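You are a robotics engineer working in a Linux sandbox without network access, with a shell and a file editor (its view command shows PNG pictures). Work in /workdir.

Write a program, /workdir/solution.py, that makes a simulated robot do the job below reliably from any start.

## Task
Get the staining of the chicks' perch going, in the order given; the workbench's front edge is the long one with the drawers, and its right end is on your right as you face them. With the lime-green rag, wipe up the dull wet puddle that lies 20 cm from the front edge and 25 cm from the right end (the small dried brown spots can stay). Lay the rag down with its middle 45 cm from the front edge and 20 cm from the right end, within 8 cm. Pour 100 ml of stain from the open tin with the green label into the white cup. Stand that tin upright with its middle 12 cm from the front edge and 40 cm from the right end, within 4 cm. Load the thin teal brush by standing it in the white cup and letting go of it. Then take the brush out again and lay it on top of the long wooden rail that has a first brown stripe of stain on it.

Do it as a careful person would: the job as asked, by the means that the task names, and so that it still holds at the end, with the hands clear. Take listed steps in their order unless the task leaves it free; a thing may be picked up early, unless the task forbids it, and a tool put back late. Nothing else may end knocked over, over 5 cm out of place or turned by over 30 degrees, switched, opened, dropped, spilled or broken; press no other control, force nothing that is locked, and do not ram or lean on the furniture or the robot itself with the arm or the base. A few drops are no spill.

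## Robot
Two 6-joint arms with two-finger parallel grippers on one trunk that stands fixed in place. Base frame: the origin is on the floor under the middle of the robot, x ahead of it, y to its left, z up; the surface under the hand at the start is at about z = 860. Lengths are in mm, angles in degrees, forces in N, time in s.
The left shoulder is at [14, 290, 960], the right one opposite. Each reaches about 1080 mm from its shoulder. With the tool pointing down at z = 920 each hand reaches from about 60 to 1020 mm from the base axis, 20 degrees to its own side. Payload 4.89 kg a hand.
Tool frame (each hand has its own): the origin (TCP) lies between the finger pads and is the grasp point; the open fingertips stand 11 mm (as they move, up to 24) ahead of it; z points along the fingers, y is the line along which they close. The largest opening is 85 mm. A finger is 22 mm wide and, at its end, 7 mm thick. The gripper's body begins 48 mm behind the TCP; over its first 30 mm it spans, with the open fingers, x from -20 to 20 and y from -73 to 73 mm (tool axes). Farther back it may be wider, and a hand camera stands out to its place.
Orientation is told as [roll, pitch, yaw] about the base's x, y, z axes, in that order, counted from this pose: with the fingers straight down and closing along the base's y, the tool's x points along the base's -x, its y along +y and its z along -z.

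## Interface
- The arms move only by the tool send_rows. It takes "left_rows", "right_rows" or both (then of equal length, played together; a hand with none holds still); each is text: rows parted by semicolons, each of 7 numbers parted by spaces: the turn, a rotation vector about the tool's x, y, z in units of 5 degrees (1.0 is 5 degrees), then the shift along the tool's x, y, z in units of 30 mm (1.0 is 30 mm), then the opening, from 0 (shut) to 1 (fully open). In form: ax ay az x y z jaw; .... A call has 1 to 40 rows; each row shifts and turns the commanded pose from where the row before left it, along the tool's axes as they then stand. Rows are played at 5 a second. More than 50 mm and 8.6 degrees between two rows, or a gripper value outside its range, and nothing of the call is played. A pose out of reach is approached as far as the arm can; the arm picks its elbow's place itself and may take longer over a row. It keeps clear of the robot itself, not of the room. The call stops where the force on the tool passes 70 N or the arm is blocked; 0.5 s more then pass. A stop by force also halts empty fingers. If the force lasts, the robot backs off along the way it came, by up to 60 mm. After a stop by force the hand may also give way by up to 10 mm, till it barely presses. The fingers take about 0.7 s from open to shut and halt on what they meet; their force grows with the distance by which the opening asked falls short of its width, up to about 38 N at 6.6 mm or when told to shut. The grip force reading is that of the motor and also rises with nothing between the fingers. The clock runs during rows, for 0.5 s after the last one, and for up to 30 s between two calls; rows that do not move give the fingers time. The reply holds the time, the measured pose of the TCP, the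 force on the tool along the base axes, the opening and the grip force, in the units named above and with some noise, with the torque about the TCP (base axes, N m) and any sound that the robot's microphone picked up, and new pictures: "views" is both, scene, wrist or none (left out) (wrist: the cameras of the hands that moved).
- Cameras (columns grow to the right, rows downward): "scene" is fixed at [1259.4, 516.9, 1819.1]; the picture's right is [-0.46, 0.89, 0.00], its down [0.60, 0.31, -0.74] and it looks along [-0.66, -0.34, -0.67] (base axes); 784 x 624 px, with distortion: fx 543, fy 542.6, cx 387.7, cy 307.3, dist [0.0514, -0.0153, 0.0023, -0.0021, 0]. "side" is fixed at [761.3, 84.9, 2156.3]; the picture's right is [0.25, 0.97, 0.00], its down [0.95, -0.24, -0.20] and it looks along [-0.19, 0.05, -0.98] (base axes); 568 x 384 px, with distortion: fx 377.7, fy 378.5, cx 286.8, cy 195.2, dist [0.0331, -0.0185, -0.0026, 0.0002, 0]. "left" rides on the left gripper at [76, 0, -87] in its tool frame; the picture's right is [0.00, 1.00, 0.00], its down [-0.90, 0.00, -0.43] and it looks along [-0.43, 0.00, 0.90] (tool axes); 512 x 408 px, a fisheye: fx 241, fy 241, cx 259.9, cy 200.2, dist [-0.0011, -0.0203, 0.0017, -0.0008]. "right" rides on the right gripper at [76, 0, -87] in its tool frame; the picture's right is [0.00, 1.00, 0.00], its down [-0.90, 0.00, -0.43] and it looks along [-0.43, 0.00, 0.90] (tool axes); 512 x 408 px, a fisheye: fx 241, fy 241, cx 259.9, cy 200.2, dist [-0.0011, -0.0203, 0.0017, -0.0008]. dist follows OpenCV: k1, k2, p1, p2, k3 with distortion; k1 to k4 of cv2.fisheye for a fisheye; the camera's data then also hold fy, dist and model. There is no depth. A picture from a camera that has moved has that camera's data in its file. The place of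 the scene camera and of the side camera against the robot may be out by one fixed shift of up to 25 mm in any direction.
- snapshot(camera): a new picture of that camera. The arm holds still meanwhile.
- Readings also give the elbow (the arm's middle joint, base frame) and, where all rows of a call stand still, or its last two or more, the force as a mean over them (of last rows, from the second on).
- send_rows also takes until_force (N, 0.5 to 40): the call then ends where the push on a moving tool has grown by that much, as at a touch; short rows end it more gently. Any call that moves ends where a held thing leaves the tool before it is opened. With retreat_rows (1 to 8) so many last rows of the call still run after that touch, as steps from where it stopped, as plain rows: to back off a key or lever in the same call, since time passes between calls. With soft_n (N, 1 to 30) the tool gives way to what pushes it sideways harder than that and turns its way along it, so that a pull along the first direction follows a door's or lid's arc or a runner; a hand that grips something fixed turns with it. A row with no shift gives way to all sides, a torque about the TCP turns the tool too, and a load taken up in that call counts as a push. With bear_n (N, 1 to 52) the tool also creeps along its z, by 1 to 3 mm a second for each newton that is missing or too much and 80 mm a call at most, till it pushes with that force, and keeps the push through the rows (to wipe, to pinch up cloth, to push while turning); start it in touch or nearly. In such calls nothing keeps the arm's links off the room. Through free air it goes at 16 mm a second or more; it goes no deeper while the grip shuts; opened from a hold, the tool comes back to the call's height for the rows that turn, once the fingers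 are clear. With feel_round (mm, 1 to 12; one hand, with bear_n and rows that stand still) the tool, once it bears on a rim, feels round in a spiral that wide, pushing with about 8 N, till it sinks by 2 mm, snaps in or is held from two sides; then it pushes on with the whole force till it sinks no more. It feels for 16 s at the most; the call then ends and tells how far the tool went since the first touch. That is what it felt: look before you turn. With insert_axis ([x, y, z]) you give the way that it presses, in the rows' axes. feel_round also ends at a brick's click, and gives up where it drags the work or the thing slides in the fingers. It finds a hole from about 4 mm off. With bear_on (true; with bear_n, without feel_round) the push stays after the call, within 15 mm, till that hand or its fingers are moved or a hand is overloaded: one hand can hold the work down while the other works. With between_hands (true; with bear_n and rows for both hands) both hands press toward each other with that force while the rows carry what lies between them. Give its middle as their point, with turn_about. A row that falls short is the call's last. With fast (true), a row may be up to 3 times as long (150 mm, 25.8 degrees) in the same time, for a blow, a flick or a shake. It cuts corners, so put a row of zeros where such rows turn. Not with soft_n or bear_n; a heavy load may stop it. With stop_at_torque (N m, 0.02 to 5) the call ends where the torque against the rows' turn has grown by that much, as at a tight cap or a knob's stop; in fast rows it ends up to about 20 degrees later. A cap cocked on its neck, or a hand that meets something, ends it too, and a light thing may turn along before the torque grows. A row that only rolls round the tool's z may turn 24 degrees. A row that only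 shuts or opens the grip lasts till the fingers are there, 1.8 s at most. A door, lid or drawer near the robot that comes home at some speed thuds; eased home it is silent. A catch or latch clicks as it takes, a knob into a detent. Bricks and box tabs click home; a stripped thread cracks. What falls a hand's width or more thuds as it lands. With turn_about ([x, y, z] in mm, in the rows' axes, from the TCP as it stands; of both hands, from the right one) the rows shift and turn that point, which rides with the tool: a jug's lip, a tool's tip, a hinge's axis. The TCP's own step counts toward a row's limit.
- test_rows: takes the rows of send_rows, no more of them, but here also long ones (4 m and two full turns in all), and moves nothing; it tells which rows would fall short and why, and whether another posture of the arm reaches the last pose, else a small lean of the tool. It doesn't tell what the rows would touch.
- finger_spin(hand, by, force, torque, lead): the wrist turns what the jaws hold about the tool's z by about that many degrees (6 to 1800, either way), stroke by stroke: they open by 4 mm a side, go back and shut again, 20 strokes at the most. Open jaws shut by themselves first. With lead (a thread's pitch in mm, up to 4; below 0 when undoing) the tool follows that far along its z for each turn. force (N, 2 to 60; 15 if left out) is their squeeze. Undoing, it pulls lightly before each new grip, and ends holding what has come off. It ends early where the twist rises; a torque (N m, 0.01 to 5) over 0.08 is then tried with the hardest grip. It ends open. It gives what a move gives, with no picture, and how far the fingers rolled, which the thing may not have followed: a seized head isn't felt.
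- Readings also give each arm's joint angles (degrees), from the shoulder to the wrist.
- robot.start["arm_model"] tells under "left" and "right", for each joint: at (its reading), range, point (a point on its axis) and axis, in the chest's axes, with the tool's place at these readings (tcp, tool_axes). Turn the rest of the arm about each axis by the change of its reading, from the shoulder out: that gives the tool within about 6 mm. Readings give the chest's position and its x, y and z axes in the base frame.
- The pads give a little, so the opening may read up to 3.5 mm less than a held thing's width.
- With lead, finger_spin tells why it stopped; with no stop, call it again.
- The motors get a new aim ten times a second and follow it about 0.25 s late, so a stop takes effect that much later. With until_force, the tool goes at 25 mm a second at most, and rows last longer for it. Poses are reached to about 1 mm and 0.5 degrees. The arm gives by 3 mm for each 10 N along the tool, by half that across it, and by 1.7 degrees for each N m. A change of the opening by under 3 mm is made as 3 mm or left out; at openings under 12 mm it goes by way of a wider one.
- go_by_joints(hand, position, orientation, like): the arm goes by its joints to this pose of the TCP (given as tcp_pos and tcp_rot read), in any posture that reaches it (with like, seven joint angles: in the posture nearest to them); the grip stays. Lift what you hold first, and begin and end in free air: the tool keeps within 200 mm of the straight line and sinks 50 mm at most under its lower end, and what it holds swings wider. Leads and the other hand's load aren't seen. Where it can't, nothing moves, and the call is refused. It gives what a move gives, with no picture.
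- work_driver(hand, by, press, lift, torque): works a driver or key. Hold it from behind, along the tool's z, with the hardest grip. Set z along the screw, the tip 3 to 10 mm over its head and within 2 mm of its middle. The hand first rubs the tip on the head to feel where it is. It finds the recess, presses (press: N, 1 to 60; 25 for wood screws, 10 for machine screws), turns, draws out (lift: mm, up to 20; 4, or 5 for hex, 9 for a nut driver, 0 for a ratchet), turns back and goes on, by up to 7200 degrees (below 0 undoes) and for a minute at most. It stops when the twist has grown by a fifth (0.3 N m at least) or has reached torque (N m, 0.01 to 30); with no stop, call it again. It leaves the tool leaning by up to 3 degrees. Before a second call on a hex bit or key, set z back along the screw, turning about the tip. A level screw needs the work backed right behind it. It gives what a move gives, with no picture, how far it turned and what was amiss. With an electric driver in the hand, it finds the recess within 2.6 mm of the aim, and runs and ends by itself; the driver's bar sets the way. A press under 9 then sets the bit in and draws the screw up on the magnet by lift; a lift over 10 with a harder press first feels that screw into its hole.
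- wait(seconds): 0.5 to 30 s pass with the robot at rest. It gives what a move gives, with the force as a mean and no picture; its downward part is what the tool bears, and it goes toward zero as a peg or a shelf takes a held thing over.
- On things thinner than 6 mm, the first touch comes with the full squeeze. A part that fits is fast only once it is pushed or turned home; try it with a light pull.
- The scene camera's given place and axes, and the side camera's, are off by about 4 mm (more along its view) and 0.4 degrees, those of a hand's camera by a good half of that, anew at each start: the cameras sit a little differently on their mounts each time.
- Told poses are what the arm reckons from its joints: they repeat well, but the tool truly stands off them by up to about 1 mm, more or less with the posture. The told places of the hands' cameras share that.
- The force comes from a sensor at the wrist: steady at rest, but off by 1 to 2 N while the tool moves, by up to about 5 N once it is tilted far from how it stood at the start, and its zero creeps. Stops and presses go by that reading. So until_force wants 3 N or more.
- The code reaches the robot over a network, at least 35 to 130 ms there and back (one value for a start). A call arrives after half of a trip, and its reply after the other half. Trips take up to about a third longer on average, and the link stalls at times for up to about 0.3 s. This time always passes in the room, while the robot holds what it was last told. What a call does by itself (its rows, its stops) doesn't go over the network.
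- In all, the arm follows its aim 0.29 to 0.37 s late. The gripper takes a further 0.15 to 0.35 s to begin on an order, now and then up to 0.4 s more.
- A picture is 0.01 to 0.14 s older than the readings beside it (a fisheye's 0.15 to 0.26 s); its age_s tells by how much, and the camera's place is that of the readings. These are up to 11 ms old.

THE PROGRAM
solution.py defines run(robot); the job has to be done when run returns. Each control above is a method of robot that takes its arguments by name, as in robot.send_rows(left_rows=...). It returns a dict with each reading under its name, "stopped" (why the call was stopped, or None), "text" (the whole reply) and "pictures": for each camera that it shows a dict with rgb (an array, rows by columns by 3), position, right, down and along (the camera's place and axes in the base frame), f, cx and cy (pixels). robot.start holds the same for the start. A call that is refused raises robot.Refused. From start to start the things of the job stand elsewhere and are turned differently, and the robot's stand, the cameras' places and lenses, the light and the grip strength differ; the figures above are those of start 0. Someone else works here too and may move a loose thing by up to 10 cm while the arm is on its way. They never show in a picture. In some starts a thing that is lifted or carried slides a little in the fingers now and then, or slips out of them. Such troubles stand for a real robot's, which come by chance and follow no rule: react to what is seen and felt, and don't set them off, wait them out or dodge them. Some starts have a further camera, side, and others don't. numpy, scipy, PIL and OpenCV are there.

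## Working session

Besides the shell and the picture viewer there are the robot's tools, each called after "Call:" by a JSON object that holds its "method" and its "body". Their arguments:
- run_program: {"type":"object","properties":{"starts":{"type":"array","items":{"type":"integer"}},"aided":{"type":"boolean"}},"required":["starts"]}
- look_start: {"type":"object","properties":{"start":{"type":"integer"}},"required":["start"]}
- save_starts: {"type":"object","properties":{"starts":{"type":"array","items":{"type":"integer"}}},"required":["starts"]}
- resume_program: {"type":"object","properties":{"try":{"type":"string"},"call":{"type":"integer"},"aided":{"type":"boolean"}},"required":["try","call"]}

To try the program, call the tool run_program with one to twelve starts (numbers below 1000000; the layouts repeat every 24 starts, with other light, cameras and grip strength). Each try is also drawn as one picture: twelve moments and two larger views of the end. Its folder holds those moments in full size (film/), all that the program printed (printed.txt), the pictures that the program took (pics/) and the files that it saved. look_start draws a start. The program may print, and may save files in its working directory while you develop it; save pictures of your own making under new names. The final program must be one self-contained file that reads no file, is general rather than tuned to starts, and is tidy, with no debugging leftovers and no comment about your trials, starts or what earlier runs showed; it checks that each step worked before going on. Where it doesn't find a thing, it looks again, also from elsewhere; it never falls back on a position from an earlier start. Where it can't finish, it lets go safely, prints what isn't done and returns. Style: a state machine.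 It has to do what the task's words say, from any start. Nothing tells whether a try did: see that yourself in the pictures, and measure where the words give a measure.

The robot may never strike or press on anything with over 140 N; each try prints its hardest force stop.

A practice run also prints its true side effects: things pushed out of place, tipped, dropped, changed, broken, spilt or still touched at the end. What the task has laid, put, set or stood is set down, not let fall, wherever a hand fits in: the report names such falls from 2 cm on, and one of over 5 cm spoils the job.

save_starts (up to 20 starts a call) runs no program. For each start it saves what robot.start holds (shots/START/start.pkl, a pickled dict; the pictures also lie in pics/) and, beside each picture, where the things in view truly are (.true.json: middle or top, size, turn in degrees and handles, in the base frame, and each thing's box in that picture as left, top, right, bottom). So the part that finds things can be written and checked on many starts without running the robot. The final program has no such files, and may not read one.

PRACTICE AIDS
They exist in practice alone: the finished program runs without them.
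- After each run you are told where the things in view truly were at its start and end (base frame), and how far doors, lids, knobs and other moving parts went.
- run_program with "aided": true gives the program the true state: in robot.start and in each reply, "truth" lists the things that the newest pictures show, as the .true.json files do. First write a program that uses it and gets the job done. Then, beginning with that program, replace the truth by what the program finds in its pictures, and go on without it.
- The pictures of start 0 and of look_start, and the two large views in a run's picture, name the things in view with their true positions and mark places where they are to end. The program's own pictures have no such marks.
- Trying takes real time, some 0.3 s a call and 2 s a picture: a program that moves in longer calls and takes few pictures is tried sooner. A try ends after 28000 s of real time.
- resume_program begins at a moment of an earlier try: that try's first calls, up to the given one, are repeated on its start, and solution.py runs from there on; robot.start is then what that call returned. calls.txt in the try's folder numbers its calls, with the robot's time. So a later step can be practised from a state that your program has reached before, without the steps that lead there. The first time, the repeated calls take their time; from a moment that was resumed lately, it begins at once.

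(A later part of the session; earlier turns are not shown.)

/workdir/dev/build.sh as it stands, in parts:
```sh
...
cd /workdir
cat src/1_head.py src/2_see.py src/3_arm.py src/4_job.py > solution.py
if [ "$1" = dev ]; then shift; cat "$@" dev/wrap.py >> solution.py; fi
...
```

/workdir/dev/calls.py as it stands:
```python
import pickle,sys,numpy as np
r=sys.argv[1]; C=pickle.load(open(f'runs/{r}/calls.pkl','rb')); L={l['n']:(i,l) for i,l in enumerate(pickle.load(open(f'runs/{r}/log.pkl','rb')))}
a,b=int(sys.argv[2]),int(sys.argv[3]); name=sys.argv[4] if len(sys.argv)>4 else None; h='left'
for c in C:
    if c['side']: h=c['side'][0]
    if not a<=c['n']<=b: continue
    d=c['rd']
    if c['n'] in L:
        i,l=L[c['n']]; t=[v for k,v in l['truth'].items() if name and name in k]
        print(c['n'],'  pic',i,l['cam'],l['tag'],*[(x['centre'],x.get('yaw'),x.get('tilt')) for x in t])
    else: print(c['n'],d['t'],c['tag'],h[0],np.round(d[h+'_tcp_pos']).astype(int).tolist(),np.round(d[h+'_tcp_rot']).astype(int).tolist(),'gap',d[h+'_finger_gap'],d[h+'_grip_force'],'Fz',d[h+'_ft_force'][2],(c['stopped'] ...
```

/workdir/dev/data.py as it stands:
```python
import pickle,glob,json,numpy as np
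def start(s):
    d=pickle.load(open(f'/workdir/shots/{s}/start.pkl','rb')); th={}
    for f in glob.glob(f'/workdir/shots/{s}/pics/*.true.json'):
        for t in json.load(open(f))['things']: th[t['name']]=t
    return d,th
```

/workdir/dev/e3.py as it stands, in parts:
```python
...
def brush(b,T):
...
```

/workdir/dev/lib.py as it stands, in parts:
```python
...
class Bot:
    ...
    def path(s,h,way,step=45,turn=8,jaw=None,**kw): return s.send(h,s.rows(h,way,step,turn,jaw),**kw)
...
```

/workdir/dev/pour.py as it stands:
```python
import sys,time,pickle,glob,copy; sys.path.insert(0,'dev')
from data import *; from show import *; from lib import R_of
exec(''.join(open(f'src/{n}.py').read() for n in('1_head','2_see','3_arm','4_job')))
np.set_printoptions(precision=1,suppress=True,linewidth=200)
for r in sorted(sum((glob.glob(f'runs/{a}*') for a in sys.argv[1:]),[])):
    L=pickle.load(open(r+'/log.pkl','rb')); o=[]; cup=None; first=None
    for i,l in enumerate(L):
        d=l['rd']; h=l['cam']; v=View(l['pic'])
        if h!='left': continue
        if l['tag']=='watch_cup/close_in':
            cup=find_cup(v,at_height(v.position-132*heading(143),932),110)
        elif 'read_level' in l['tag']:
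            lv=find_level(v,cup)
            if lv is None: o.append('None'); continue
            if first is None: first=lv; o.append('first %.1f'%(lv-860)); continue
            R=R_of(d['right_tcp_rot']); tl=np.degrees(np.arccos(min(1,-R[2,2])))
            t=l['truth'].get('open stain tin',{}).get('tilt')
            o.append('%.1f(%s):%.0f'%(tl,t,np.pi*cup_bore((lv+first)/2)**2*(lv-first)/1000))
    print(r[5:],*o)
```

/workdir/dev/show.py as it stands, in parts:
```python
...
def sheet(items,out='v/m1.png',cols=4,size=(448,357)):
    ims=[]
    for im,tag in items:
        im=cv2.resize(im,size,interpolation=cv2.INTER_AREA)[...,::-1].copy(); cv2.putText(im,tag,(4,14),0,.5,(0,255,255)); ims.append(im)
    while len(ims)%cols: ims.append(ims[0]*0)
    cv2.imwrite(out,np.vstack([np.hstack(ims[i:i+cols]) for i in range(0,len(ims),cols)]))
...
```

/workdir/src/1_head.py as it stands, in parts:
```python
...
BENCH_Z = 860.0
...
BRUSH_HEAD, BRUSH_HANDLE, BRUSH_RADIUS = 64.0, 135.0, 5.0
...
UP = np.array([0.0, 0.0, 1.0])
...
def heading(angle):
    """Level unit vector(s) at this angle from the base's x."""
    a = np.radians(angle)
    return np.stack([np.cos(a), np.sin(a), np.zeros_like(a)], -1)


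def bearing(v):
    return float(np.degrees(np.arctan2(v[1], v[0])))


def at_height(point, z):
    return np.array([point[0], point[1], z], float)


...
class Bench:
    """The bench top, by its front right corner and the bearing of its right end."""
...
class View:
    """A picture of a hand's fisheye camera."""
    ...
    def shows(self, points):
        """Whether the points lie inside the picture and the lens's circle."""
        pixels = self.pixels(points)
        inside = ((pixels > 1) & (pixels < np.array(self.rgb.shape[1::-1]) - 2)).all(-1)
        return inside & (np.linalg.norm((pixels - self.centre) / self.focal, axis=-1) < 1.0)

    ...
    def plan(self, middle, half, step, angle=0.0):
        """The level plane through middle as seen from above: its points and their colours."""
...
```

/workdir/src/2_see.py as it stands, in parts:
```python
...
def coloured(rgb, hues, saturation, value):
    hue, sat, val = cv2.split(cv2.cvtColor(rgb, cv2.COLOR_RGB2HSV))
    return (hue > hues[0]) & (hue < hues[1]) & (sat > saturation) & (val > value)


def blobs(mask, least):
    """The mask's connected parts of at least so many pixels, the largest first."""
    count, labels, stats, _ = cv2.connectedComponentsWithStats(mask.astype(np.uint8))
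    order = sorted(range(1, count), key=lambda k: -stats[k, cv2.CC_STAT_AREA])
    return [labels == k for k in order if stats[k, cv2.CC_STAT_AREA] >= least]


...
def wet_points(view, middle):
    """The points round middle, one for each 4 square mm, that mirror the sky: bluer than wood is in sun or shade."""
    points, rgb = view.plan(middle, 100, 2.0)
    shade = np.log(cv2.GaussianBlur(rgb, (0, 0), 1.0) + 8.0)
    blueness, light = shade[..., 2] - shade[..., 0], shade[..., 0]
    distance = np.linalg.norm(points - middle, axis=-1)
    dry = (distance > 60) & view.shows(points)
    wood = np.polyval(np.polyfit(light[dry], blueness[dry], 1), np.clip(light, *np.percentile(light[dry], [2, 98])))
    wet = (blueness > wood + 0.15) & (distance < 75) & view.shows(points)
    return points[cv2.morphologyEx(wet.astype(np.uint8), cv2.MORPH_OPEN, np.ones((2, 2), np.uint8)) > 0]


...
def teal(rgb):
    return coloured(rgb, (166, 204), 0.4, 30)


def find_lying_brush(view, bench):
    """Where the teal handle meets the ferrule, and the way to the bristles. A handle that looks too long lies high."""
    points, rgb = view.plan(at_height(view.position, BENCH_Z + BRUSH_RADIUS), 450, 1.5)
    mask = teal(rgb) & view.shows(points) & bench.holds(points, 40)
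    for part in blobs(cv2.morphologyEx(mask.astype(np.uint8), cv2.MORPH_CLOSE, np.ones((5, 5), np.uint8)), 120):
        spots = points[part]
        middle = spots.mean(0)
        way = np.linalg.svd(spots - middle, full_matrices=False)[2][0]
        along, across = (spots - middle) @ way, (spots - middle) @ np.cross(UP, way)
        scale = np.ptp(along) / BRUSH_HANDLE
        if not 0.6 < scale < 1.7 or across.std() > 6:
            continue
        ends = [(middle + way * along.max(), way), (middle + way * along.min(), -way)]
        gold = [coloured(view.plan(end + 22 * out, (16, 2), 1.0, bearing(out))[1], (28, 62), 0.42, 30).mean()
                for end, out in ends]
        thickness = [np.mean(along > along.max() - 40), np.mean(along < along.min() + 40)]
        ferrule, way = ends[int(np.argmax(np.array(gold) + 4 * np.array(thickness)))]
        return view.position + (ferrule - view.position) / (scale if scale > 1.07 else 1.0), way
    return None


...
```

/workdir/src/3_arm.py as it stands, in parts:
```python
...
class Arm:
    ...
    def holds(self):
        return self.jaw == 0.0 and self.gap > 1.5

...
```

```bash
cd /workdir && python dev/show.py 013_start103:43,44,45,46,47,48,49,50,53,54,61,62; python dev/calls.py 013_start103 108 140 | cut -c1-170
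```

```text
108 197.9 take_brush/close_in/travel/go l [426, 71, 990] [0, 0, 21] gap 26.0 0.0 Fz 0.6 
109   pic 44 left take_brush/close_in
110 200.0 take_brush/pinch_brush/go l [424, 70, 930] [0, 0, 21] gap 26.0 0.1 Fz 0.5 
111   pic 45 left take_brush/pinch_brush
112 204.6 take_brush/pinch_brush/touch l [424, 70, 884] [0, 0, 21] gap 26.0 0.1 Fz 0.9 stopped in row 19 (left hand): the force on the tool changed by as muc
113 206.4 take_brush/pinch_brush/go l [425, 70, 885] [0, 0, 21] gap 26.0 0.0 Fz 0.4 
114 207.9 take_brush/pinch_brush/grip l [425, 70, 885] [0, 0, 21] gap 9.7 45.1 Fz 0.1 
115 210.1 take_brush/pinch_brush/rise/go l [424, 70, 911] [0, 0, 21] gap 9.7 45.2 Fz -0.3 
116   pic 46 left take_brush/check_brush_hold/look_at_load
117 212.0 take_brush/check_brush_hold/put_down/travel/go l [425, 70, 910] [0, 0, 21] gap 9.7 44.6 Fz 0.0 
118 215.0 take_brush/check_brush_hold/put_down/touch l [425, 70, 885] [0, 0, 21] gap 9.7 44.7 Fz 1.1 stopped in row 12 (left hand): the force on the tool changed by as mu
119 216.6 take_brush/check_brush_hold/put_down/grip l [425, 70, 885] [0, 0, 21] gap 34.5 0.2 Fz 0.9 
120 221.1 attempt/back_off/rise/go l [424, 70, 1090] [0, 0, 21] gap 34.5 0.2 Fz 0.3 
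121 223.5 take_brush/seek_brush/search/travel/go l [455, 161, 1211] [0, 0, 0] gap 25.5 0.1 Fz 0.1 
122   pic 47 left take_brush/seek_brush/search
123 226.4 take_brush/close_in/travel/go l [506, 99, 990] [0, 0, 21] gap 25.5 0.0 Fz 0.7 
124   pic 48 left take_brush/close_in
125 228.8 take_brush/close_in/travel/rise/go l [506, 99, 1050] [0, 0, 21] gap 25.5 0.1 Fz -0.1 
126 235.1 take_brush/close_in/travel/go l [486, 91, 990] [0, 0, -159] gap 25.5 0.1 Fz 0.5 
127   pic 49 left take_brush/close_in
128 237.3 take_brush/pinch_brush/go l [484, 93, 930] [0, 0, -159] gap 25.5 0.1 Fz 0.6 
129   pic 50 left take_brush/pinch_brush
130 241.2 attempt/back_off/rise/go l [485, 93, 1090] [0, 0, -159] gap 25.5 0.2 Fz -0.4 
131 246.8 take_brush/seek_brush/search/travel/go l [606, 33, 1261] [0, 0, 0] gap 25.5 0.0 Fz 0.0 
132   pic 51 left take_brush/seek_brush/search
133 249.9 take_brush/close_in/travel/go l [508, 97, 990] [0, 0, 21] gap 25.5 0.1 Fz 0.7 
134   pic 52 left take_brush/close_in
135 252.3 take_brush/close_in/travel/rise/go l [508, 97, 1050] [0, 0, 21] gap 25.5 0.0 Fz 0.1 
136 258.6 take_brush/close_in/travel/go l [487, 91, 990] [0, 0, -160] gap 25.5 0.1 Fz 0.5 
137   pic 53 left take_brush/close_in
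138 260.8 take_brush/pinch_brush/go l [483, 92, 930] [0, 0, -159] gap 25.5 0.1 Fz 0.2 
139   pic 54 left take_brush/pinch_brush
140 264.7 attempt/back_off/rise/go l [483, 93, 1091] [0, 0, -159] gap 25.5 0.1 Fz 0.2 
```

View /workdir/v/m1.png

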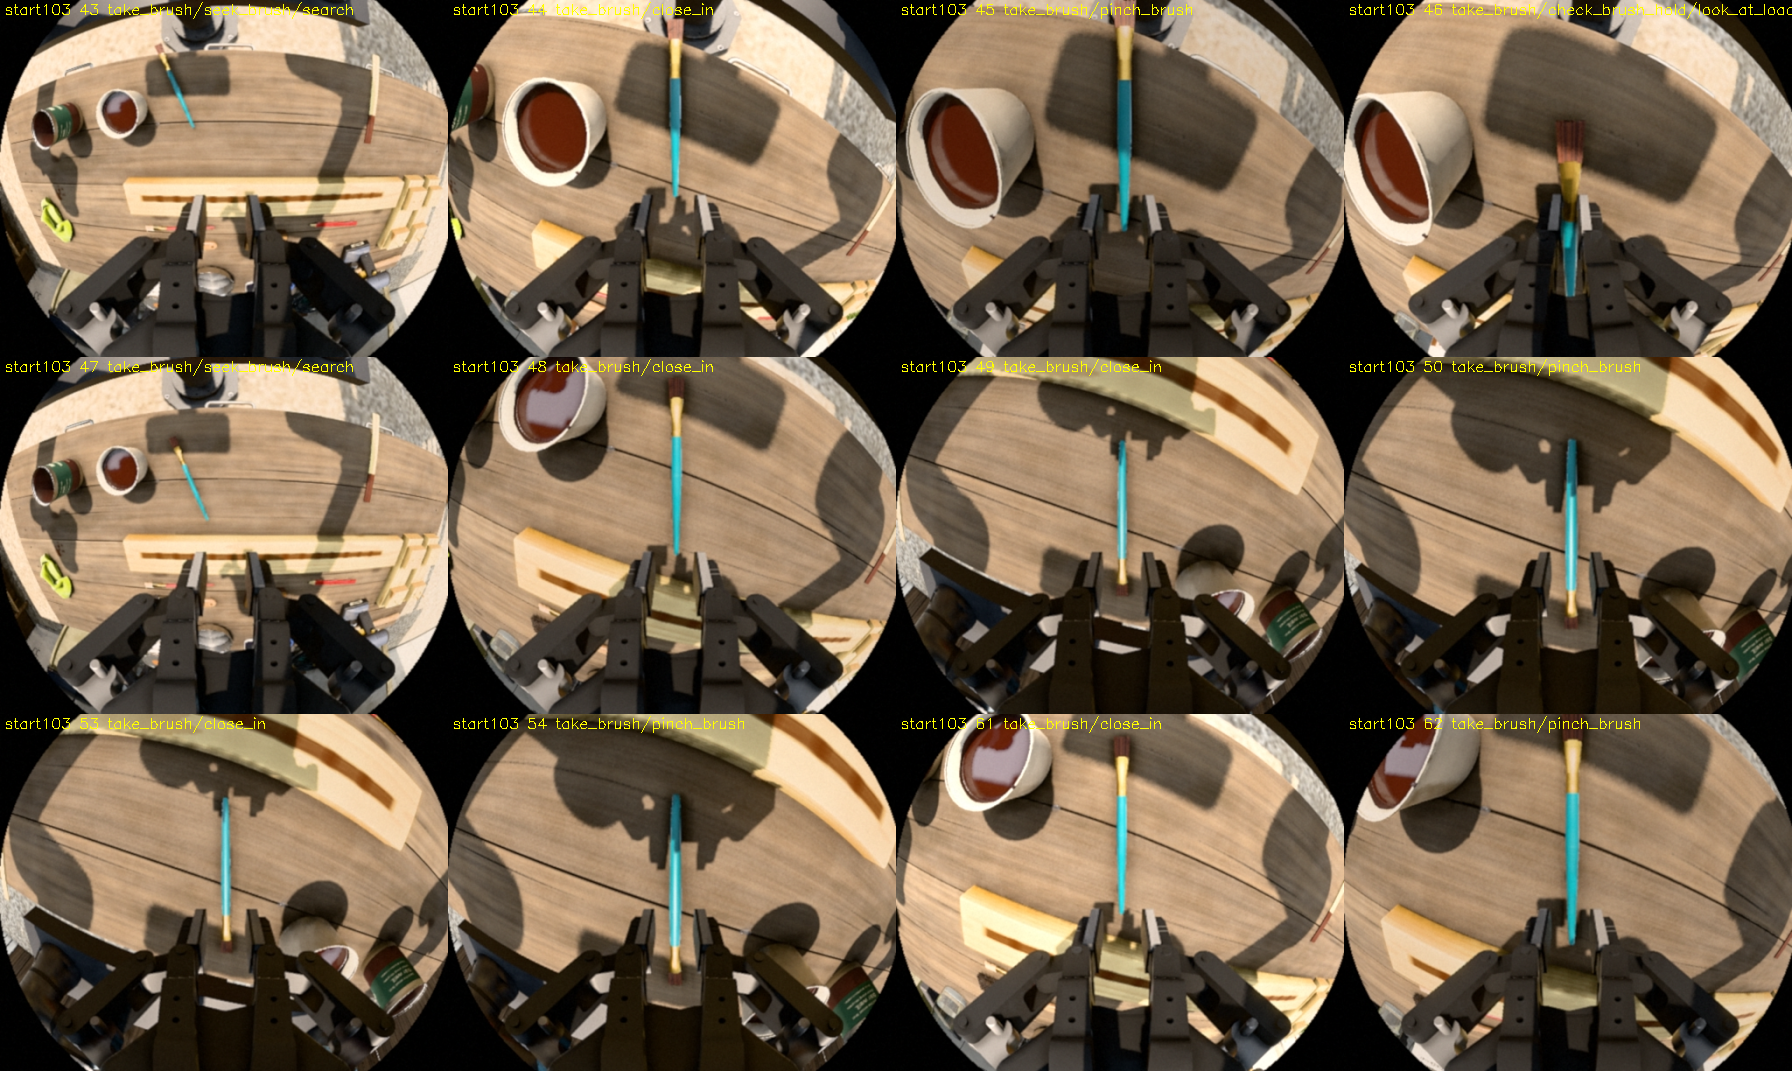

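```bash
cd /workdir && cat > dev/br.py <<'E'
import sys,time,pickle,glob,copy,os; sys.path.insert(0,'dev')
from data import *; from show import *; from lib import R_of
exec(''.join(open(f'src/{n}.py').read() for n in('1_head','2_see','3_arm','4_job')))
np.set_printoptions(precision=2,suppress=True,linewidth=200)
def collect():
    D=[]
    for r in sorted(glob.glob('runs/0*')):
        if r<'runs/008' or not os.path.exists(r+'/log.pkl'): continue
        L=pickle.load(open(r+'/log.pkl','rb'))
        d0,th=start(int(r.split('start')[1])%24); w=th['workbench']['top']; c=np.array([w[0]-385,w[1]-800,860.])
        for i,l in enumerate(L):
            t=l['tag']
            if l['cam']=='left' and (t.startswith(('take_brush','shift_brush')) and 'look_at_load' not in t or t=='check_brush'):
                tb=l['truth'].get('teal brush')
                yaw=tb['yaw'] if tb else (None if t=='check_brush' or int(r.split('start')[1])%24==19 else th['teal brush']['yaw'])
                D.append(dict(run=r[5:],i=i,tag=t,pic=l['pic'],c=c,yaw=yaw,truth=tb))
    pickle.dump(D,open('v/brush.pkl','wb')); return D
def handles(view,bench):
    points, rgb = view.plan(at_height(view.position, BENCH_Z + BRUSH_RADIUS), 450, 1.5)
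    mask = teal(rgb) & view.shows(points) & bench.holds(points, 40)
    for part in blobs(cv2.morphologyEx(mask.astype(np.uint8), cv2.MORPH_CLOSE, np.ones((5, 5), np.uint8)), 120):
        spots = points[part]
        middle = spots.mean(0)
        way = np.linalg.svd(spots - middle, full_matrices=False)[2][0]
        along, across = (spots - middle) @ way, (spots - middle) @ np.cross(UP, way)
        scale = np.ptp(along) / BRUSH_HANDLE
        if not 0.6 < scale < 1.7 or across.std() > 6:
            continue
        return middle,way,along,scale
if __name__=='__main__':
    D=collect(); print(len(D))
    for d in D:
        d['h']=handles(View(d['pic']),Bench(d['c'],0.))
    pickle.dump(D,open('v/brush.pkl','wb')); print([(d['run'],d['i'],d['tag']) for d in D if d['h'] is None])
E
python dev/br.py
cat > dev/br2.py <<'E'
from br import *
D=[d for d in pickle.load(open('v/brush.pkl','rb')) if d['h'] is not None and d['yaw'] is not None]
rows=[]; tiles=[]
for d in D:
    v=View(d['pic']); middle,way,along,scale=d['h']
    if way@heading(d['yaw'])<0: way,along=-way,-along
    ends = [(middle + way * along.max(), way), (middle + way * along.min(), -way)]
    gold = [coloured(v.plan(end + 22 * out, (16, 2), 1.0, bearing(out))[1], (28, 62), 0.42, 30).mean() for end, out in ends]
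    th = [np.mean(along > along.max() - 40), np.mean(along < along.min() + 40)]
    def yel(end,out):
        p,rgb=v.plan(end+20*out,(14,18),1.0,bearing(out)); s=np.log(rgb+15); y=(2*s[...,1]-s[...,0]-s[...,2]).mean(0)
        return y[15:22].mean()-max(y[:5].mean(),y[-5:].mean())
    y=[yel(*e) for e in ends]
    rows.append((gold[0]-gold[1],4*(th[0]-th[1]),y[0],y[1],y[0]-y[1],scale))
    tiles.append(v.plan(middle,(150,22),1.0,bearing(way))[1].astype(np.uint8))
R=np.array(rows); print(len(R)); print(np.percentile(R,[0,1,5,25,50,95,100],axis=0))
for k in (0,1,4):
    print('worst',k,[(D[i]['run'][4:],D[i]['i'],R[i].round(2).tolist()) for i in np.argsort(R[:,k])[:4]])
o=list(np.argsort(R[:,4])[:20])+list(np.argsort(R[:,1])[:14])
cv2.imwrite('v/m1.png',np.hstack([tiles[i] for i in o])[...,::-1])
E
python dev/br2.py
```

```text
269
[]
258
[[-0.62 -0.15  0.01 -0.39 -0.09  0.64]
 [-0.56 -0.02  0.05 -0.28  0.    0.8 ]
 [-0.39  0.13  0.1  -0.16  0.1   0.88]
 [ 0.13  0.3   0.16 -0.03  0.19  0.96]
 [ 0.33  0.39  0.23 -0.01  0.27  0.99]
 [ 1.    0.77  0.5   0.05  0.54  1.2 ]
 [ 1.    1.02  0.81  0.38  0.84  1.29]]
worst 0 [('start37', 53, [-0.62, 0.65, 0.1, 0.18, -0.08, 1.02]), ('start26', 51, [-0.58, 0.4, 0.16, -0.0, 0.16, 1.17]), ('start46', 56, [-0.57, 0.3, 0.2, 0.02, 0.18, 1.18]), ('start103', 52, [-0.56, 0.42, 0.18, 0.02, 0.16, 0.97])]
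worst 1 [('start68', 42, [0.37, -0.15, 0.2, 0.0, 0.2, 0.96]), ('start3', 64, [0.59, -0.08, 0.17, -0.03, 0.2, 1.13]), ('start3', 57, [0.33, -0.06, 0.13, -0.06, 0.19, 1.06]), ('start67', 46, [1.0, 0.01, 0.47, -0.1, 0.57, 1.0])]
worst 4 [('start3', 56, [0.05, 0.39, 0.1, 0.19, -0.09, 0.93]), ('start37', 53, [-0.62, 0.65, 0.1, 0.18, -0.08, 1.02]), ('start3', 63, [0.05, 0.78, 0.05, 0.06, -0.0, 0.78]), ('start22', 47, [0.87, 0.25, 0.39, 0.38, 0.01, 0.64])]
```

View /workdir/v/m1.png

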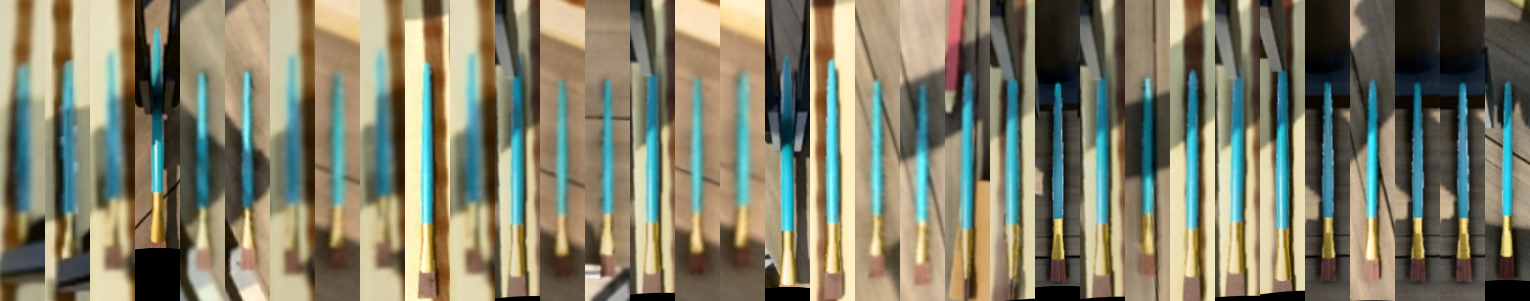

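```bash
cd /workdir && cat >> dev/br2.py <<'E'
rail=np.array([d['tag']=='check_brush' or bool(d['truth'] and d['truth']['centre'][2]>890) for d in D])
for w in (1,2,3,4):
    s=w*R[:,4]+R[:,1]; print(w,'bench',np.sort(s[~rail])[:6],'rail',np.sort(s[rail])[:6])
print('bench only yel',np.sort(R[~rail,4])[:8], 'thick',np.sort(R[~rail,1])[:8])
E
python dev/br2.py | tail -5; python dev/calls.py 013_start101 68 92 | cut -c1-190
```

```text
1 bench [0.05 0.26 0.26 0.3  0.36 0.36] rail [0.12 0.13 0.2  0.29 0.29 0.3 ]
2 bench [0.25 0.27 0.39 0.44 0.48 0.5 ] rail [0.22 0.31 0.32 0.37 0.4  0.43]
3 bench [0.28 0.44 0.49 0.51 0.58 0.62] rail [0.13 0.42 0.5  0.5  0.51 0.52]
4 bench [0.29 0.55 0.64 0.64 0.68 0.72] rail [0.04 0.34 0.6  0.61 0.69 0.71]
bench only yel [0.01 0.03 0.05 0.05 0.1  0.1  0.1  0.11] thick [-0.15  0.01  0.04  0.08  0.08  0.08  0.1   0.13]
68 135.4 pour/wait r [498, 215, 1052] [-28, 0, 150] gap 4.3 19.1 Fz -4.7 
69   pic 25 left pour/poured/read_level
70   pic 26 right pour/check_tin_hold/tin_label/look_at_load
71 138.1 pour/tilt_tin/go r [496, 211, 1047] [-36, 0, 150] gap 4.3 19.4 Fz -5.3 
72 140.7 pour/wait r [496, 211, 1047] [-36, 0, 150] gap 4.3 18.9 Fz -5.3 
73   pic 27 left pour/poured/read_level
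74   pic 28 right pour/check_tin_hold/tin_label/look_at_load
75 143.4 pour/tilt_tin/go r [493, 206, 1046] [-42, 0, 150] gap 4.3 19.0 Fz -5.3 
76 145.9 pour/wait r [493, 206, 1046] [-42, 0, 150] gap 4.3 18.6 Fz -5.4 
77   pic 29 left pour/poured/read_level
78   pic 30 right pour/check_tin_hold/tin_label/look_at_load
79 148.4 pour/tilt_tin/go r [490, 202, 1046] [-47, 0, 150] gap 4.3 18.9 Fz -4.9 
80 151.0 pour/wait r [490, 202, 1046] [-47, 0, 150] gap 4.3 18.3 Fz -5.1 
81   pic 31 left pour/poured/read_level
82   pic 32 right pour/check_tin_hold/tin_label/look_at_load
83 153.5 pour/tilt_tin/go r [489, 198, 1043] [-51, 0, 150] gap 4.3 18.4 Fz -4.6 
84 156.0 pour/wait r [489, 198, 1043] [-51, 0, 150] gap 4.3 18.6 Fz -4.7 
85   pic 33 left pour/poured/read_level
86   pic 34 right pour/check_tin_hold/tin_label/look_at_load
87 158.3 pour/tilt_tin/go r [487, 196, 1040] [-55, 0, 150] gap 4.3 18.1 Fz -4.2 
88 162.4 pour/wait r [487, 196, 1040] [-55, 0, 150] gap 4.3 18.9 Fz -4.1 
89   pic 35 left pour/poured/read_level
90   pic 36 right pour/check_tin_hold/tin_label/look_at_load
91 164.7 pour/tilt_tin/go r [484, 192, 1038] [-58, 0, 150] gap 4.3 18.7 Fz -4.9 
92 168.7 pour/wait r [484, 192, 1038] [-58, 0, 150] gap 4.3 18.7 Fz -4.6 
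```

```bash
cd /workdir && python dev/calls.py 013_start101 48 67 | cut -c1-210; python dev/show.py 013_start101:15,16,17,18,19,20,21,22
```

```text
48 100.2 take_tin/rise/go r [587, 8, 982] [0, 0, 150] gap 4.3 18.3 Fz -5.2 
49   pic 16 right take_tin/check_tin_hold/tin_label/look_at_load
50 102.0 pour/go r [586, 7, 1052] [0, 0, 150] gap 0.0 17.1 Fz -0.2 stopped in row 6 (right hand): the held thing left the tool; the comma
51 107.3 take_tin/seek_tin/search/travel/go r [413, -198, 1209] [0, 0, 0] gap 34.1 0.0 Fz -0.9 
52   pic 17 right take_tin/seek_tin/search
53 112.8 take_tin/close_in/travel/go r [609, 45, 1047] [0, 0, 150] gap 34.1 0.1 Fz 0.1 
54   pic 18 right take_tin/close_in
55 114.9 take_tin/go r [612, 49, 1008] [0, 0, 150] gap 34.1 0.1 Fz -0.3 
56   pic 19 right take_tin
57 118.9 take_tin/touch r [613, 48, 968] [0, 0, 150] gap 34.1 0.1 Fz -0.5 
58 120.5 take_tin/grip r [612, 49, 968] [0, 0, 150] gap 4.7 18.7 Fz -0.4 
59   pic 20 right take_tin/tin_label/look_at_load
60 122.7 take_tin/rise/go r [613, 48, 982] [0, 0, 150] gap 4.7 19.1 Fz -5.0 
61   pic 21 right take_tin/check_tin_hold/tin_label/look_at_load
62 125.5 pour/go r [614, 49, 1068] [0, 0, 150] gap 4.7 19.3 Fz -5.6 
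63   pic 22 right pour/check_tin_hold/tin_label/look_at_load
64 129.9 pour/go r [501, 219, 1083] [-20, 0, 150] gap 4.3 18.7 Fz -5.8 
65   pic 23 left pour/poured/read_level
66   pic 24 right pour/check_tin_hold/tin_label/look_at_load
67 132.8 pour/tilt_tin/go r [498, 215, 1052] [-28, 0, 150] gap 4.3 18.9 Fz -4.8 
```

View /workdir/v/m1.png

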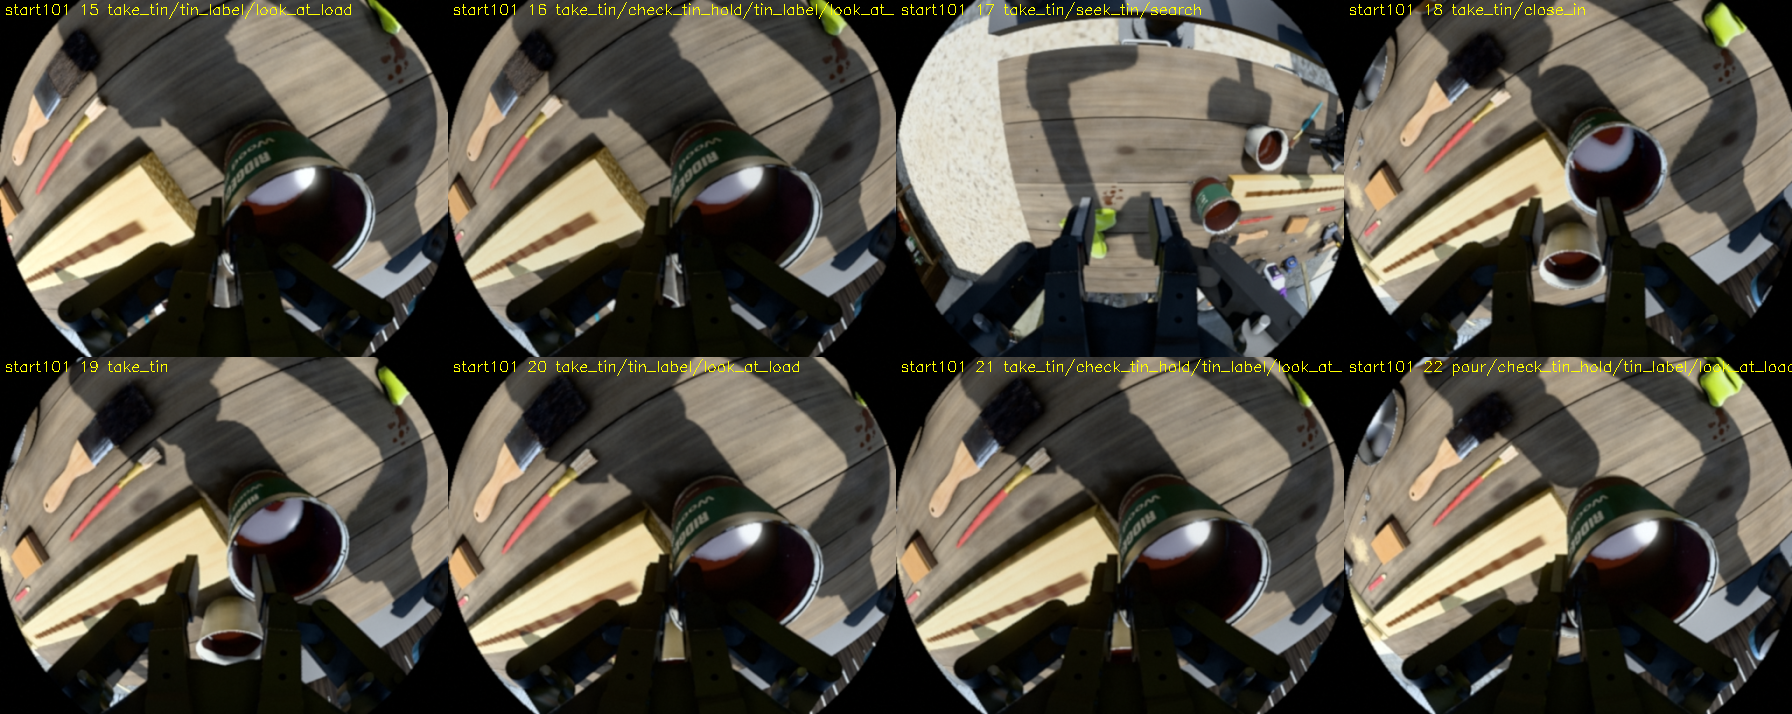

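```bash
cd /workdir && python - <<'E'
import pickle,glob
for r in sorted(glob.glob('runs/01[23]*')):
    C=pickle.load(open(r+'/calls.pkl','rb')); o=[]
    for c in C:
        if c['tag'] in('take_tin/rise/go',): o.append(('tin',c['rd']['right_finger_gap'],c['rd']['right_grip_force']))
        if c['tag'] in('take_brush/pinch_brush/rise/go',): o.append(('br',c['rd']['left_finger_gap'],c['rd']['left_grip_force']))
    print(r[9:],*o[:3])
E
python dev/show.py 013_start107 | cut -c1-600
```

```text
start0 ('tin', 5.2, 36.3)
start19 ('tin', 3.8, 34.9) ('br', 9.3, 38.3)
start27 ('tin', 5.2, 24.2) ('br', 9.1, 26.1)
start31 ('tin', 4.8, 31.8) ('br', 9.2, 32.7)
start32 ('tin', 4.8, 35.8) ('br', 8.8, 37.8)
start37 ('tin', 5.2, 32.5) ('br', 9.2, 34.2) ('br', 9.2, 33.8)
start38 ('tin', 4.3, 40.2)
start43 ('tin', 4.7, 36.0) ('br', 9.3, 37.4)
start46 ('tin', 4.1, 21.0) ('br', 9.2, 23.7)
start47 ('tin', 5.6, 26.9) ('br', 8.8, 28.0)
start67 ('tin', 4.8, 26.3) ('br', 8.9, 28.3)
start71 ('tin', 5.6, 30.0) ('br', 8.9, 31.1)
start100 ('tin', 4.8, 24.7) ('br', 8.8, 27.1)
start101 ('tin', 4.3, 18.3) ('tin', 4.7, 19.1) ('br', 9.3, 21.2)
start102 ('tin', 5.2, 33.4) ('br', 9.2, 35.2)
start103 ('tin', 5.5, 43.8) ('br', 9.7, 45.2)
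start104 ('tin', 4.8, 41.9) ('br', 8.7, 43.7)
start105 ('tin', 4.1, 17.9) ('br', 9.3, 20.7)
start106 ('tin', 4.4, 19.3) ('br', 8.8, 21.7)
start107 ('tin', 4.1, 24.1) ('br', 8.7, 26.6)
start108 ('tin', 5.2, 34.0) ('br', 9.2, 35.5)
start109 ('tin', 5.3, 30.4) ('br', 8.9, 32.1)
start110 ('tin', 4.0, 38.6) ('br', 8.8, 41.7)
start99 ('tin', 5.2, 31.0) ('br', 9.3, 32.5)
013_start107 [(0, 'survey', 'right'), (1, 'measure_bench', 'right'), (2, 'measure_bench', 'right'), (3, 'measure_bench/sees_wet', 'right'), (4, 'take_rag/search', 'right'), (5, 'take_rag/close_in', 'right'), (6, 'take_rag', 'right'), (7, 'check_rag/sees_wet', 'right'), (8, 'take_rag/search', 'right'), (9, 'take_rag/close_in', 'right'), (10, 'take_rag', 'right'), (11, 'check_rag/sees_wet', 'right'), (12, 'check_rag', 'right'), (13, 'watch_cup/seek_cup/search', 'left'), (14, 'watch_cup/close_in', 'left'), (15, 'watch_cup/read_level', 'left'), (16, 'take_tin/seek_tin/search', 'right'), (17, 'take
```

```bash
cd /workdir && cat > dev/wet.py <<'E'
import sys,time,pickle,glob,copy,os; sys.path.insert(0,'dev')
from data import *; from show import *; from lib import R_of
exec(''.join(open(f'src/{n}.py').read() for n in('1_head','2_see','3_arm','4_job')))
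items=[]
for r in sorted(sum((glob.glob(f'runs/{a}*') for a in sys.argv[1:]),[])):
    L=pickle.load(open(r+'/log.pkl','rb'))
    d0,th=start(int(r.split('start')[1])%24); w=th['workbench']['top']; c=np.array([w[0]-385,w[1]-800,860.]); m=c+[200,250,0]
    for i,l in enumerate(L):
        if 'sees_wet' in l['tag']:
            v=View(l['pic']); n=len(wet_points(v,m)); items.append((v.plan(m,110,1.0)[1].astype(np.uint8),f'{r[14:]} {i} n={n}'))
sheet(items,cols=8,size=(221,221))
E
python dev/wet.py 013
```

```text
(no output)
```

View /workdir/v/m1.png

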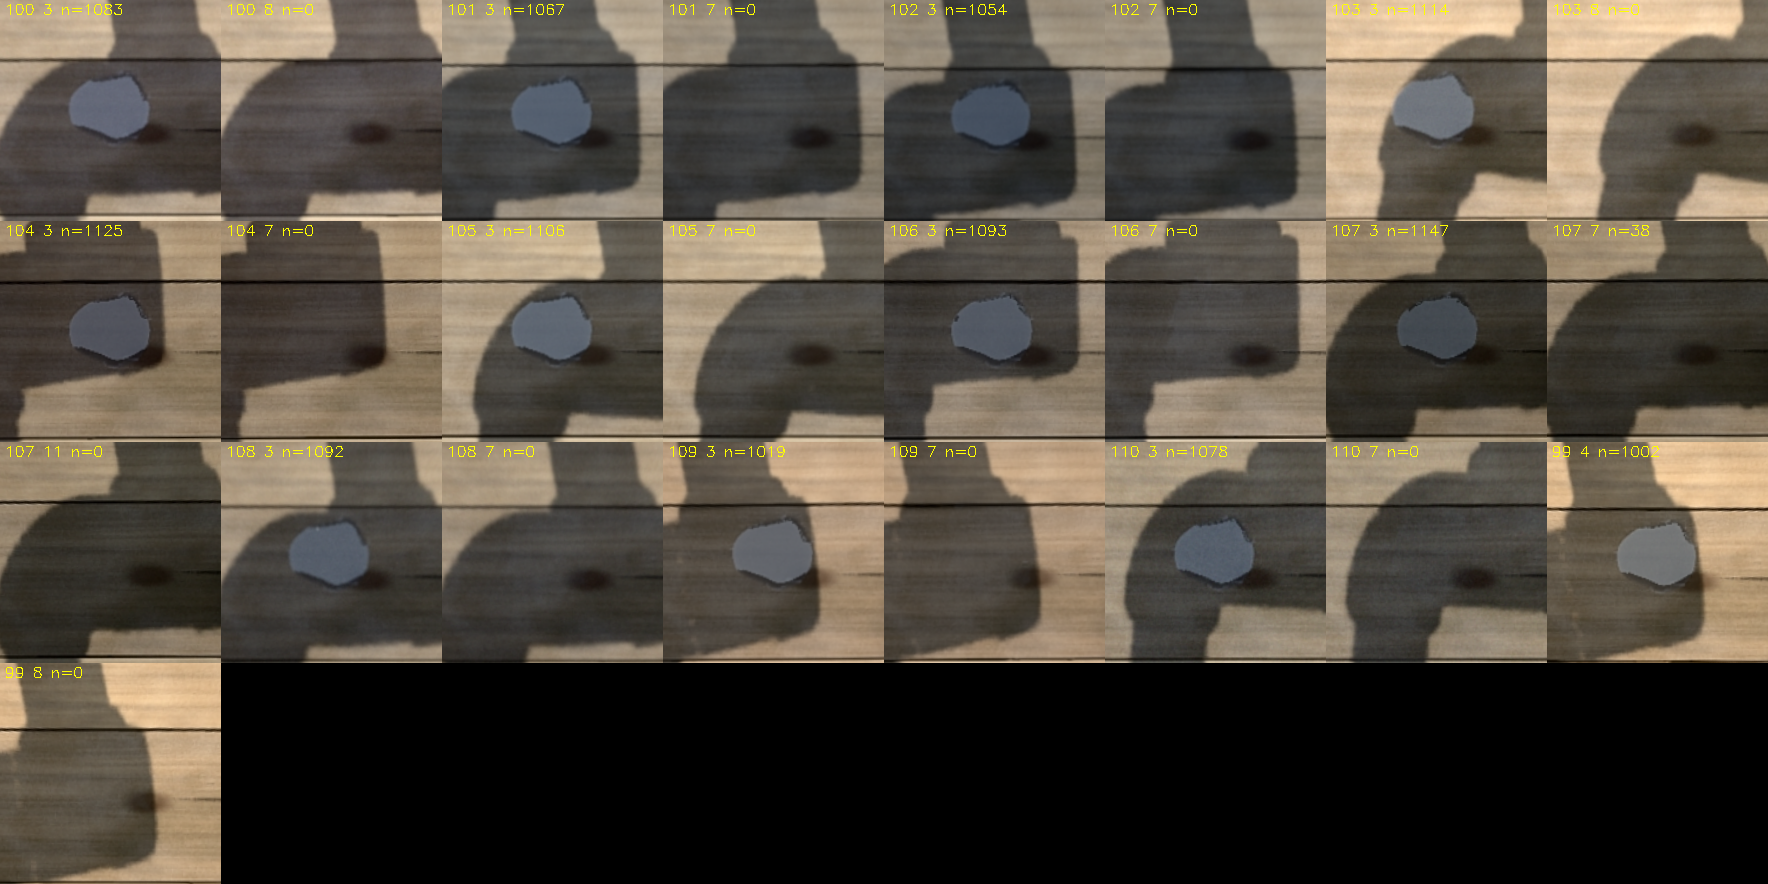

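```bash
cd /workdir && cat > dev/wet2.py <<'E'
import sys,time,pickle,glob,copy,os; sys.path.insert(0,'dev')
from data import *; from show import *; from lib import R_of
exec(''.join(open(f'src/{n}.py').read() for n in('1_head','2_see','3_arm','4_job')))
np.set_printoptions(precision=2,suppress=True,linewidth=200)
if not os.path.exists('v/wet.pkl') or sys.argv[1:]:
  D=[]
  for r in sorted(sum((glob.glob(f'runs/{a}*') for a in ('009','01','02')),[])):
    if not os.path.exists(r+'/log.pkl'): continue
    L=pickle.load(open(r+'/log.pkl','rb'))
    d0,th=start(int(r.split('start')[1])%24); w=th['workbench']['top']; c=np.array([w[0]-385,w[1]-800,860.]); m=c+[200,250,0]
    D+=[(r[5:],i,l['tag'].startswith('check'),l['pic'],m) for i,l in enumerate(L) if 'sees_wet' in l['tag']]
  pickle.dump(D,open('v/wet.pkl','wb'))
D=pickle.load(open('v/wet.pkl','rb'))
def excess(view,middle,off):
    points, rgb = view.plan(middle, 100, 2.0)
    shade = np.log(cv2.GaussianBlur(rgb, (0, 0), 1.0) + off)
    blueness, light = shade[..., 2] - shade[..., 0], shade[..., 0]
    distance = np.linalg.norm(points - middle, axis=-1)
    dry = (distance > 60) & view.shows(points)
    wood = np.polyval(np.polyfit(light[dry], blueness[dry], 1), np.clip(light, *np.percentile(light[dry], [2, 98])))
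    return np.sort((blueness-wood)[(distance<75)&view.shows(points)])[::-1]
for off in (8,15,25,40):
    a=[excess(View(p),m,off)[700] for r,i,after,p,m in D if not after]; b=[excess(View(p),m,off)[40] for r,i,after,p,m in D if after]
    print(off,'wet',np.sort(a)[:6],np.median(a).round(2),'dry',np.sort(b)[-6:],np.median(b).round(2))
E
python dev/wet2.py 1
```

```text
8 wet [0.29 0.3  0.3  0.3  0.3  0.31] 0.34 dry [0.13 0.13 0.13 0.14 0.14 0.15] 0.12
15 wet [0.27 0.28 0.28 0.29 0.29 0.29] 0.32 dry [0.12 0.12 0.12 0.12 0.12 0.13] 0.11
25 wet [0.25 0.26 0.26 0.26 0.26 0.26] 0.29 dry [0.1  0.11 0.11 0.11 0.11 0.11] 0.09
40 wet [0.23 0.23 0.24 0.24 0.24 0.24] 0.26 dry [0.09 0.09 0.09 0.09 0.09 0.09] 0.08
```

```bash
cd /workdir && python - <<'E'
p='src/2_see.py'; s=open(p).read()
s=s.replace("(0, 0), 1.0) + 8.0)\n    blueness","(0, 0), 1.0) + 25.0)\n    blueness").replace("wood + 0.15","wood + 0.17")
s=s.replace('''        gold = [coloured(view.plan(end + 22 * out, (16, 2), 1.0, bearing(out))[1], (28, 62), 0.42, 30).mean()
                for end, out in ends]
        thickness = [np.mean(along > along.max() - 40), np.mean(along < along.min() + 40)]
        ferrule, way = ends[int(np.argmax(np.array(gold) + 4 * np.array(thickness)))]
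''','''        thickness = np.array([np.mean(along > along.max() - 40), np.mean(along < along.min() + 40)])
        ferrule, way = ends[np.argmax(1.5 * thickness + [brassiness(view, *end) for end in ends])]
''')
s=s.replace('''def find_lying_brush(''','''def brassiness(view, end, way):
    """How much yellower than its two sides the strip beyond this end of a handle is."""
    shade = np.log(view.plan(end + 20 * way, (14, 18), 1.0, bearing(way))[1] + 15.0)
    yellow = (shade @ [-1.0, 2.0, -1.0]).mean(0)
    return yellow[15:22].mean() - max(yellow[:5].mean(), yellow[-5:].mean())


def find_lying_brush(''')
open(p,'w').write(s)
E
cat > dev/br3.py <<'E'
from br import *
D=[d for d in pickle.load(open('v/brush.pkl','rb')) if d['yaw'] is not None]
bad=[(d['run'],d['i']) for d in D if (lambda b: b is None or b[1]@heading(d['yaw'])<.9)(find_lying_brush(View(d['pic']),Bench(d['c'],0.)))]
print(len(D),bad)
E
python dev/br3.py; python dev/pour.py 012 013 | sed 's/(None)//g; s/([0-9.]*)//g' | awk '{printf "%s %s |", $1,$3; for(i=9;i<=NF&&i<20;i++) printf " %s",$i; print ""}'
```

```text
258 []
012_start0  |
012_start19 31.4 | 51.6:9 55.2:46 58.4:80 59.3:95 59.7:102 20.4:102
012_start27 33.7 | 51.8:13 54.8:40 58.7:82 59.0:93 59.6:102 19.9:102
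012_start31 31.5 | 51.6:11 55.1:48 58.6:83 58.8:92 59.4:99 20.1:99
012_start32 31.8 | 51.6:11 54.9:47 58.7:84 59.0:91 59.7:97 59.7:100 20.3:100
012_start37 33.8 | 51.4:12 55.1:51 58.2:87 58.4:90 59.1:100 20.4:99
012_start38 30.0 | 28.5:-4 28.5:-4 28.5:-3 20.1:-1 28.4:-3 28.4:-2 28.4:-1 19.9:-1 28.3:-3 28.3:-3 28.3:-3
012_start43 33.7 | 51.5:5 55.1:43 58.3:82 59.5:97 59.3:99 20.2:98
012_start46 33.8 | 51.2:6 55.1:40 58.6:76 59.9:95 59.9:95 60.2:96 60.5:104 20.3:104
012_start47 30.6 | 51.3:2 55.2:40 58.6:77 59.6:93 59.9:95 60.2:97 60.2:97 20.5:97
012_start67 30.0 | 51.6:13 55.1:46 58.5:82 59.1:94 59.7:94 60.0:99 20.2:100
012_start71 33.7 | 51.5:7 55.1:41 58.4:82 59.7:94 59.9:96 59.7:100 20.4:101
013_start100 31.7 | 51.3:8 55.5:45 58.2:77 59.9:96 60.2:99 19.8:100
013_start101 31.4 | 51.4:7 55.3:38 58.4:72 60.1:95 60.4:95 60.4:96 61.1:109 19.9:108
013_start102 30.3 | 51.5:9 55.1:44 58.6:85 58.9:94 59.5:96 59.5:96 59.8:97 60.1:98 20.2:99
013_start103 30.3 | 51.5:6 55.1:47 58.5:82 58.9:86 60.5:102 19.8:103
013_start104 30.0 | 51.2:8 55.4:45 58.5:80 59.3:96 59.9:96 59.9:95 60.4:106 20.3:108
013_start105 31.2 | 51.4:3 54.9:31 58.6:75 59.8:90 60.2:92 61.1:105 19.9:106
013_start106 31.1 | 51.5:7 54.7:34 58.7:79 59.4:86 60.4:97 60.4:98 20.0:97
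013_start107 33.2 | 51.2:4 55.4:49 58.0:75 59.4:92 60.2:104 20.0:104
013_start108 31.2 | 51.6:5 55.0:41 58.7:80 59.4:93 59.4:93 60.4:106 20.0:106
013_start109 30.4 | 51.5:10 55.2:46 58.3:79 59.7:97 59.7:101 20.1:101
013_start110 31.1 | 51.4:8 55.0:44 58.7:80 59.4:96 59.7:98 20.2:97
013_start99 30.2 | 51.8:9 55.1:40 58.5:80 59.4:94 59.6:95 60.0:100 20.2:101
```

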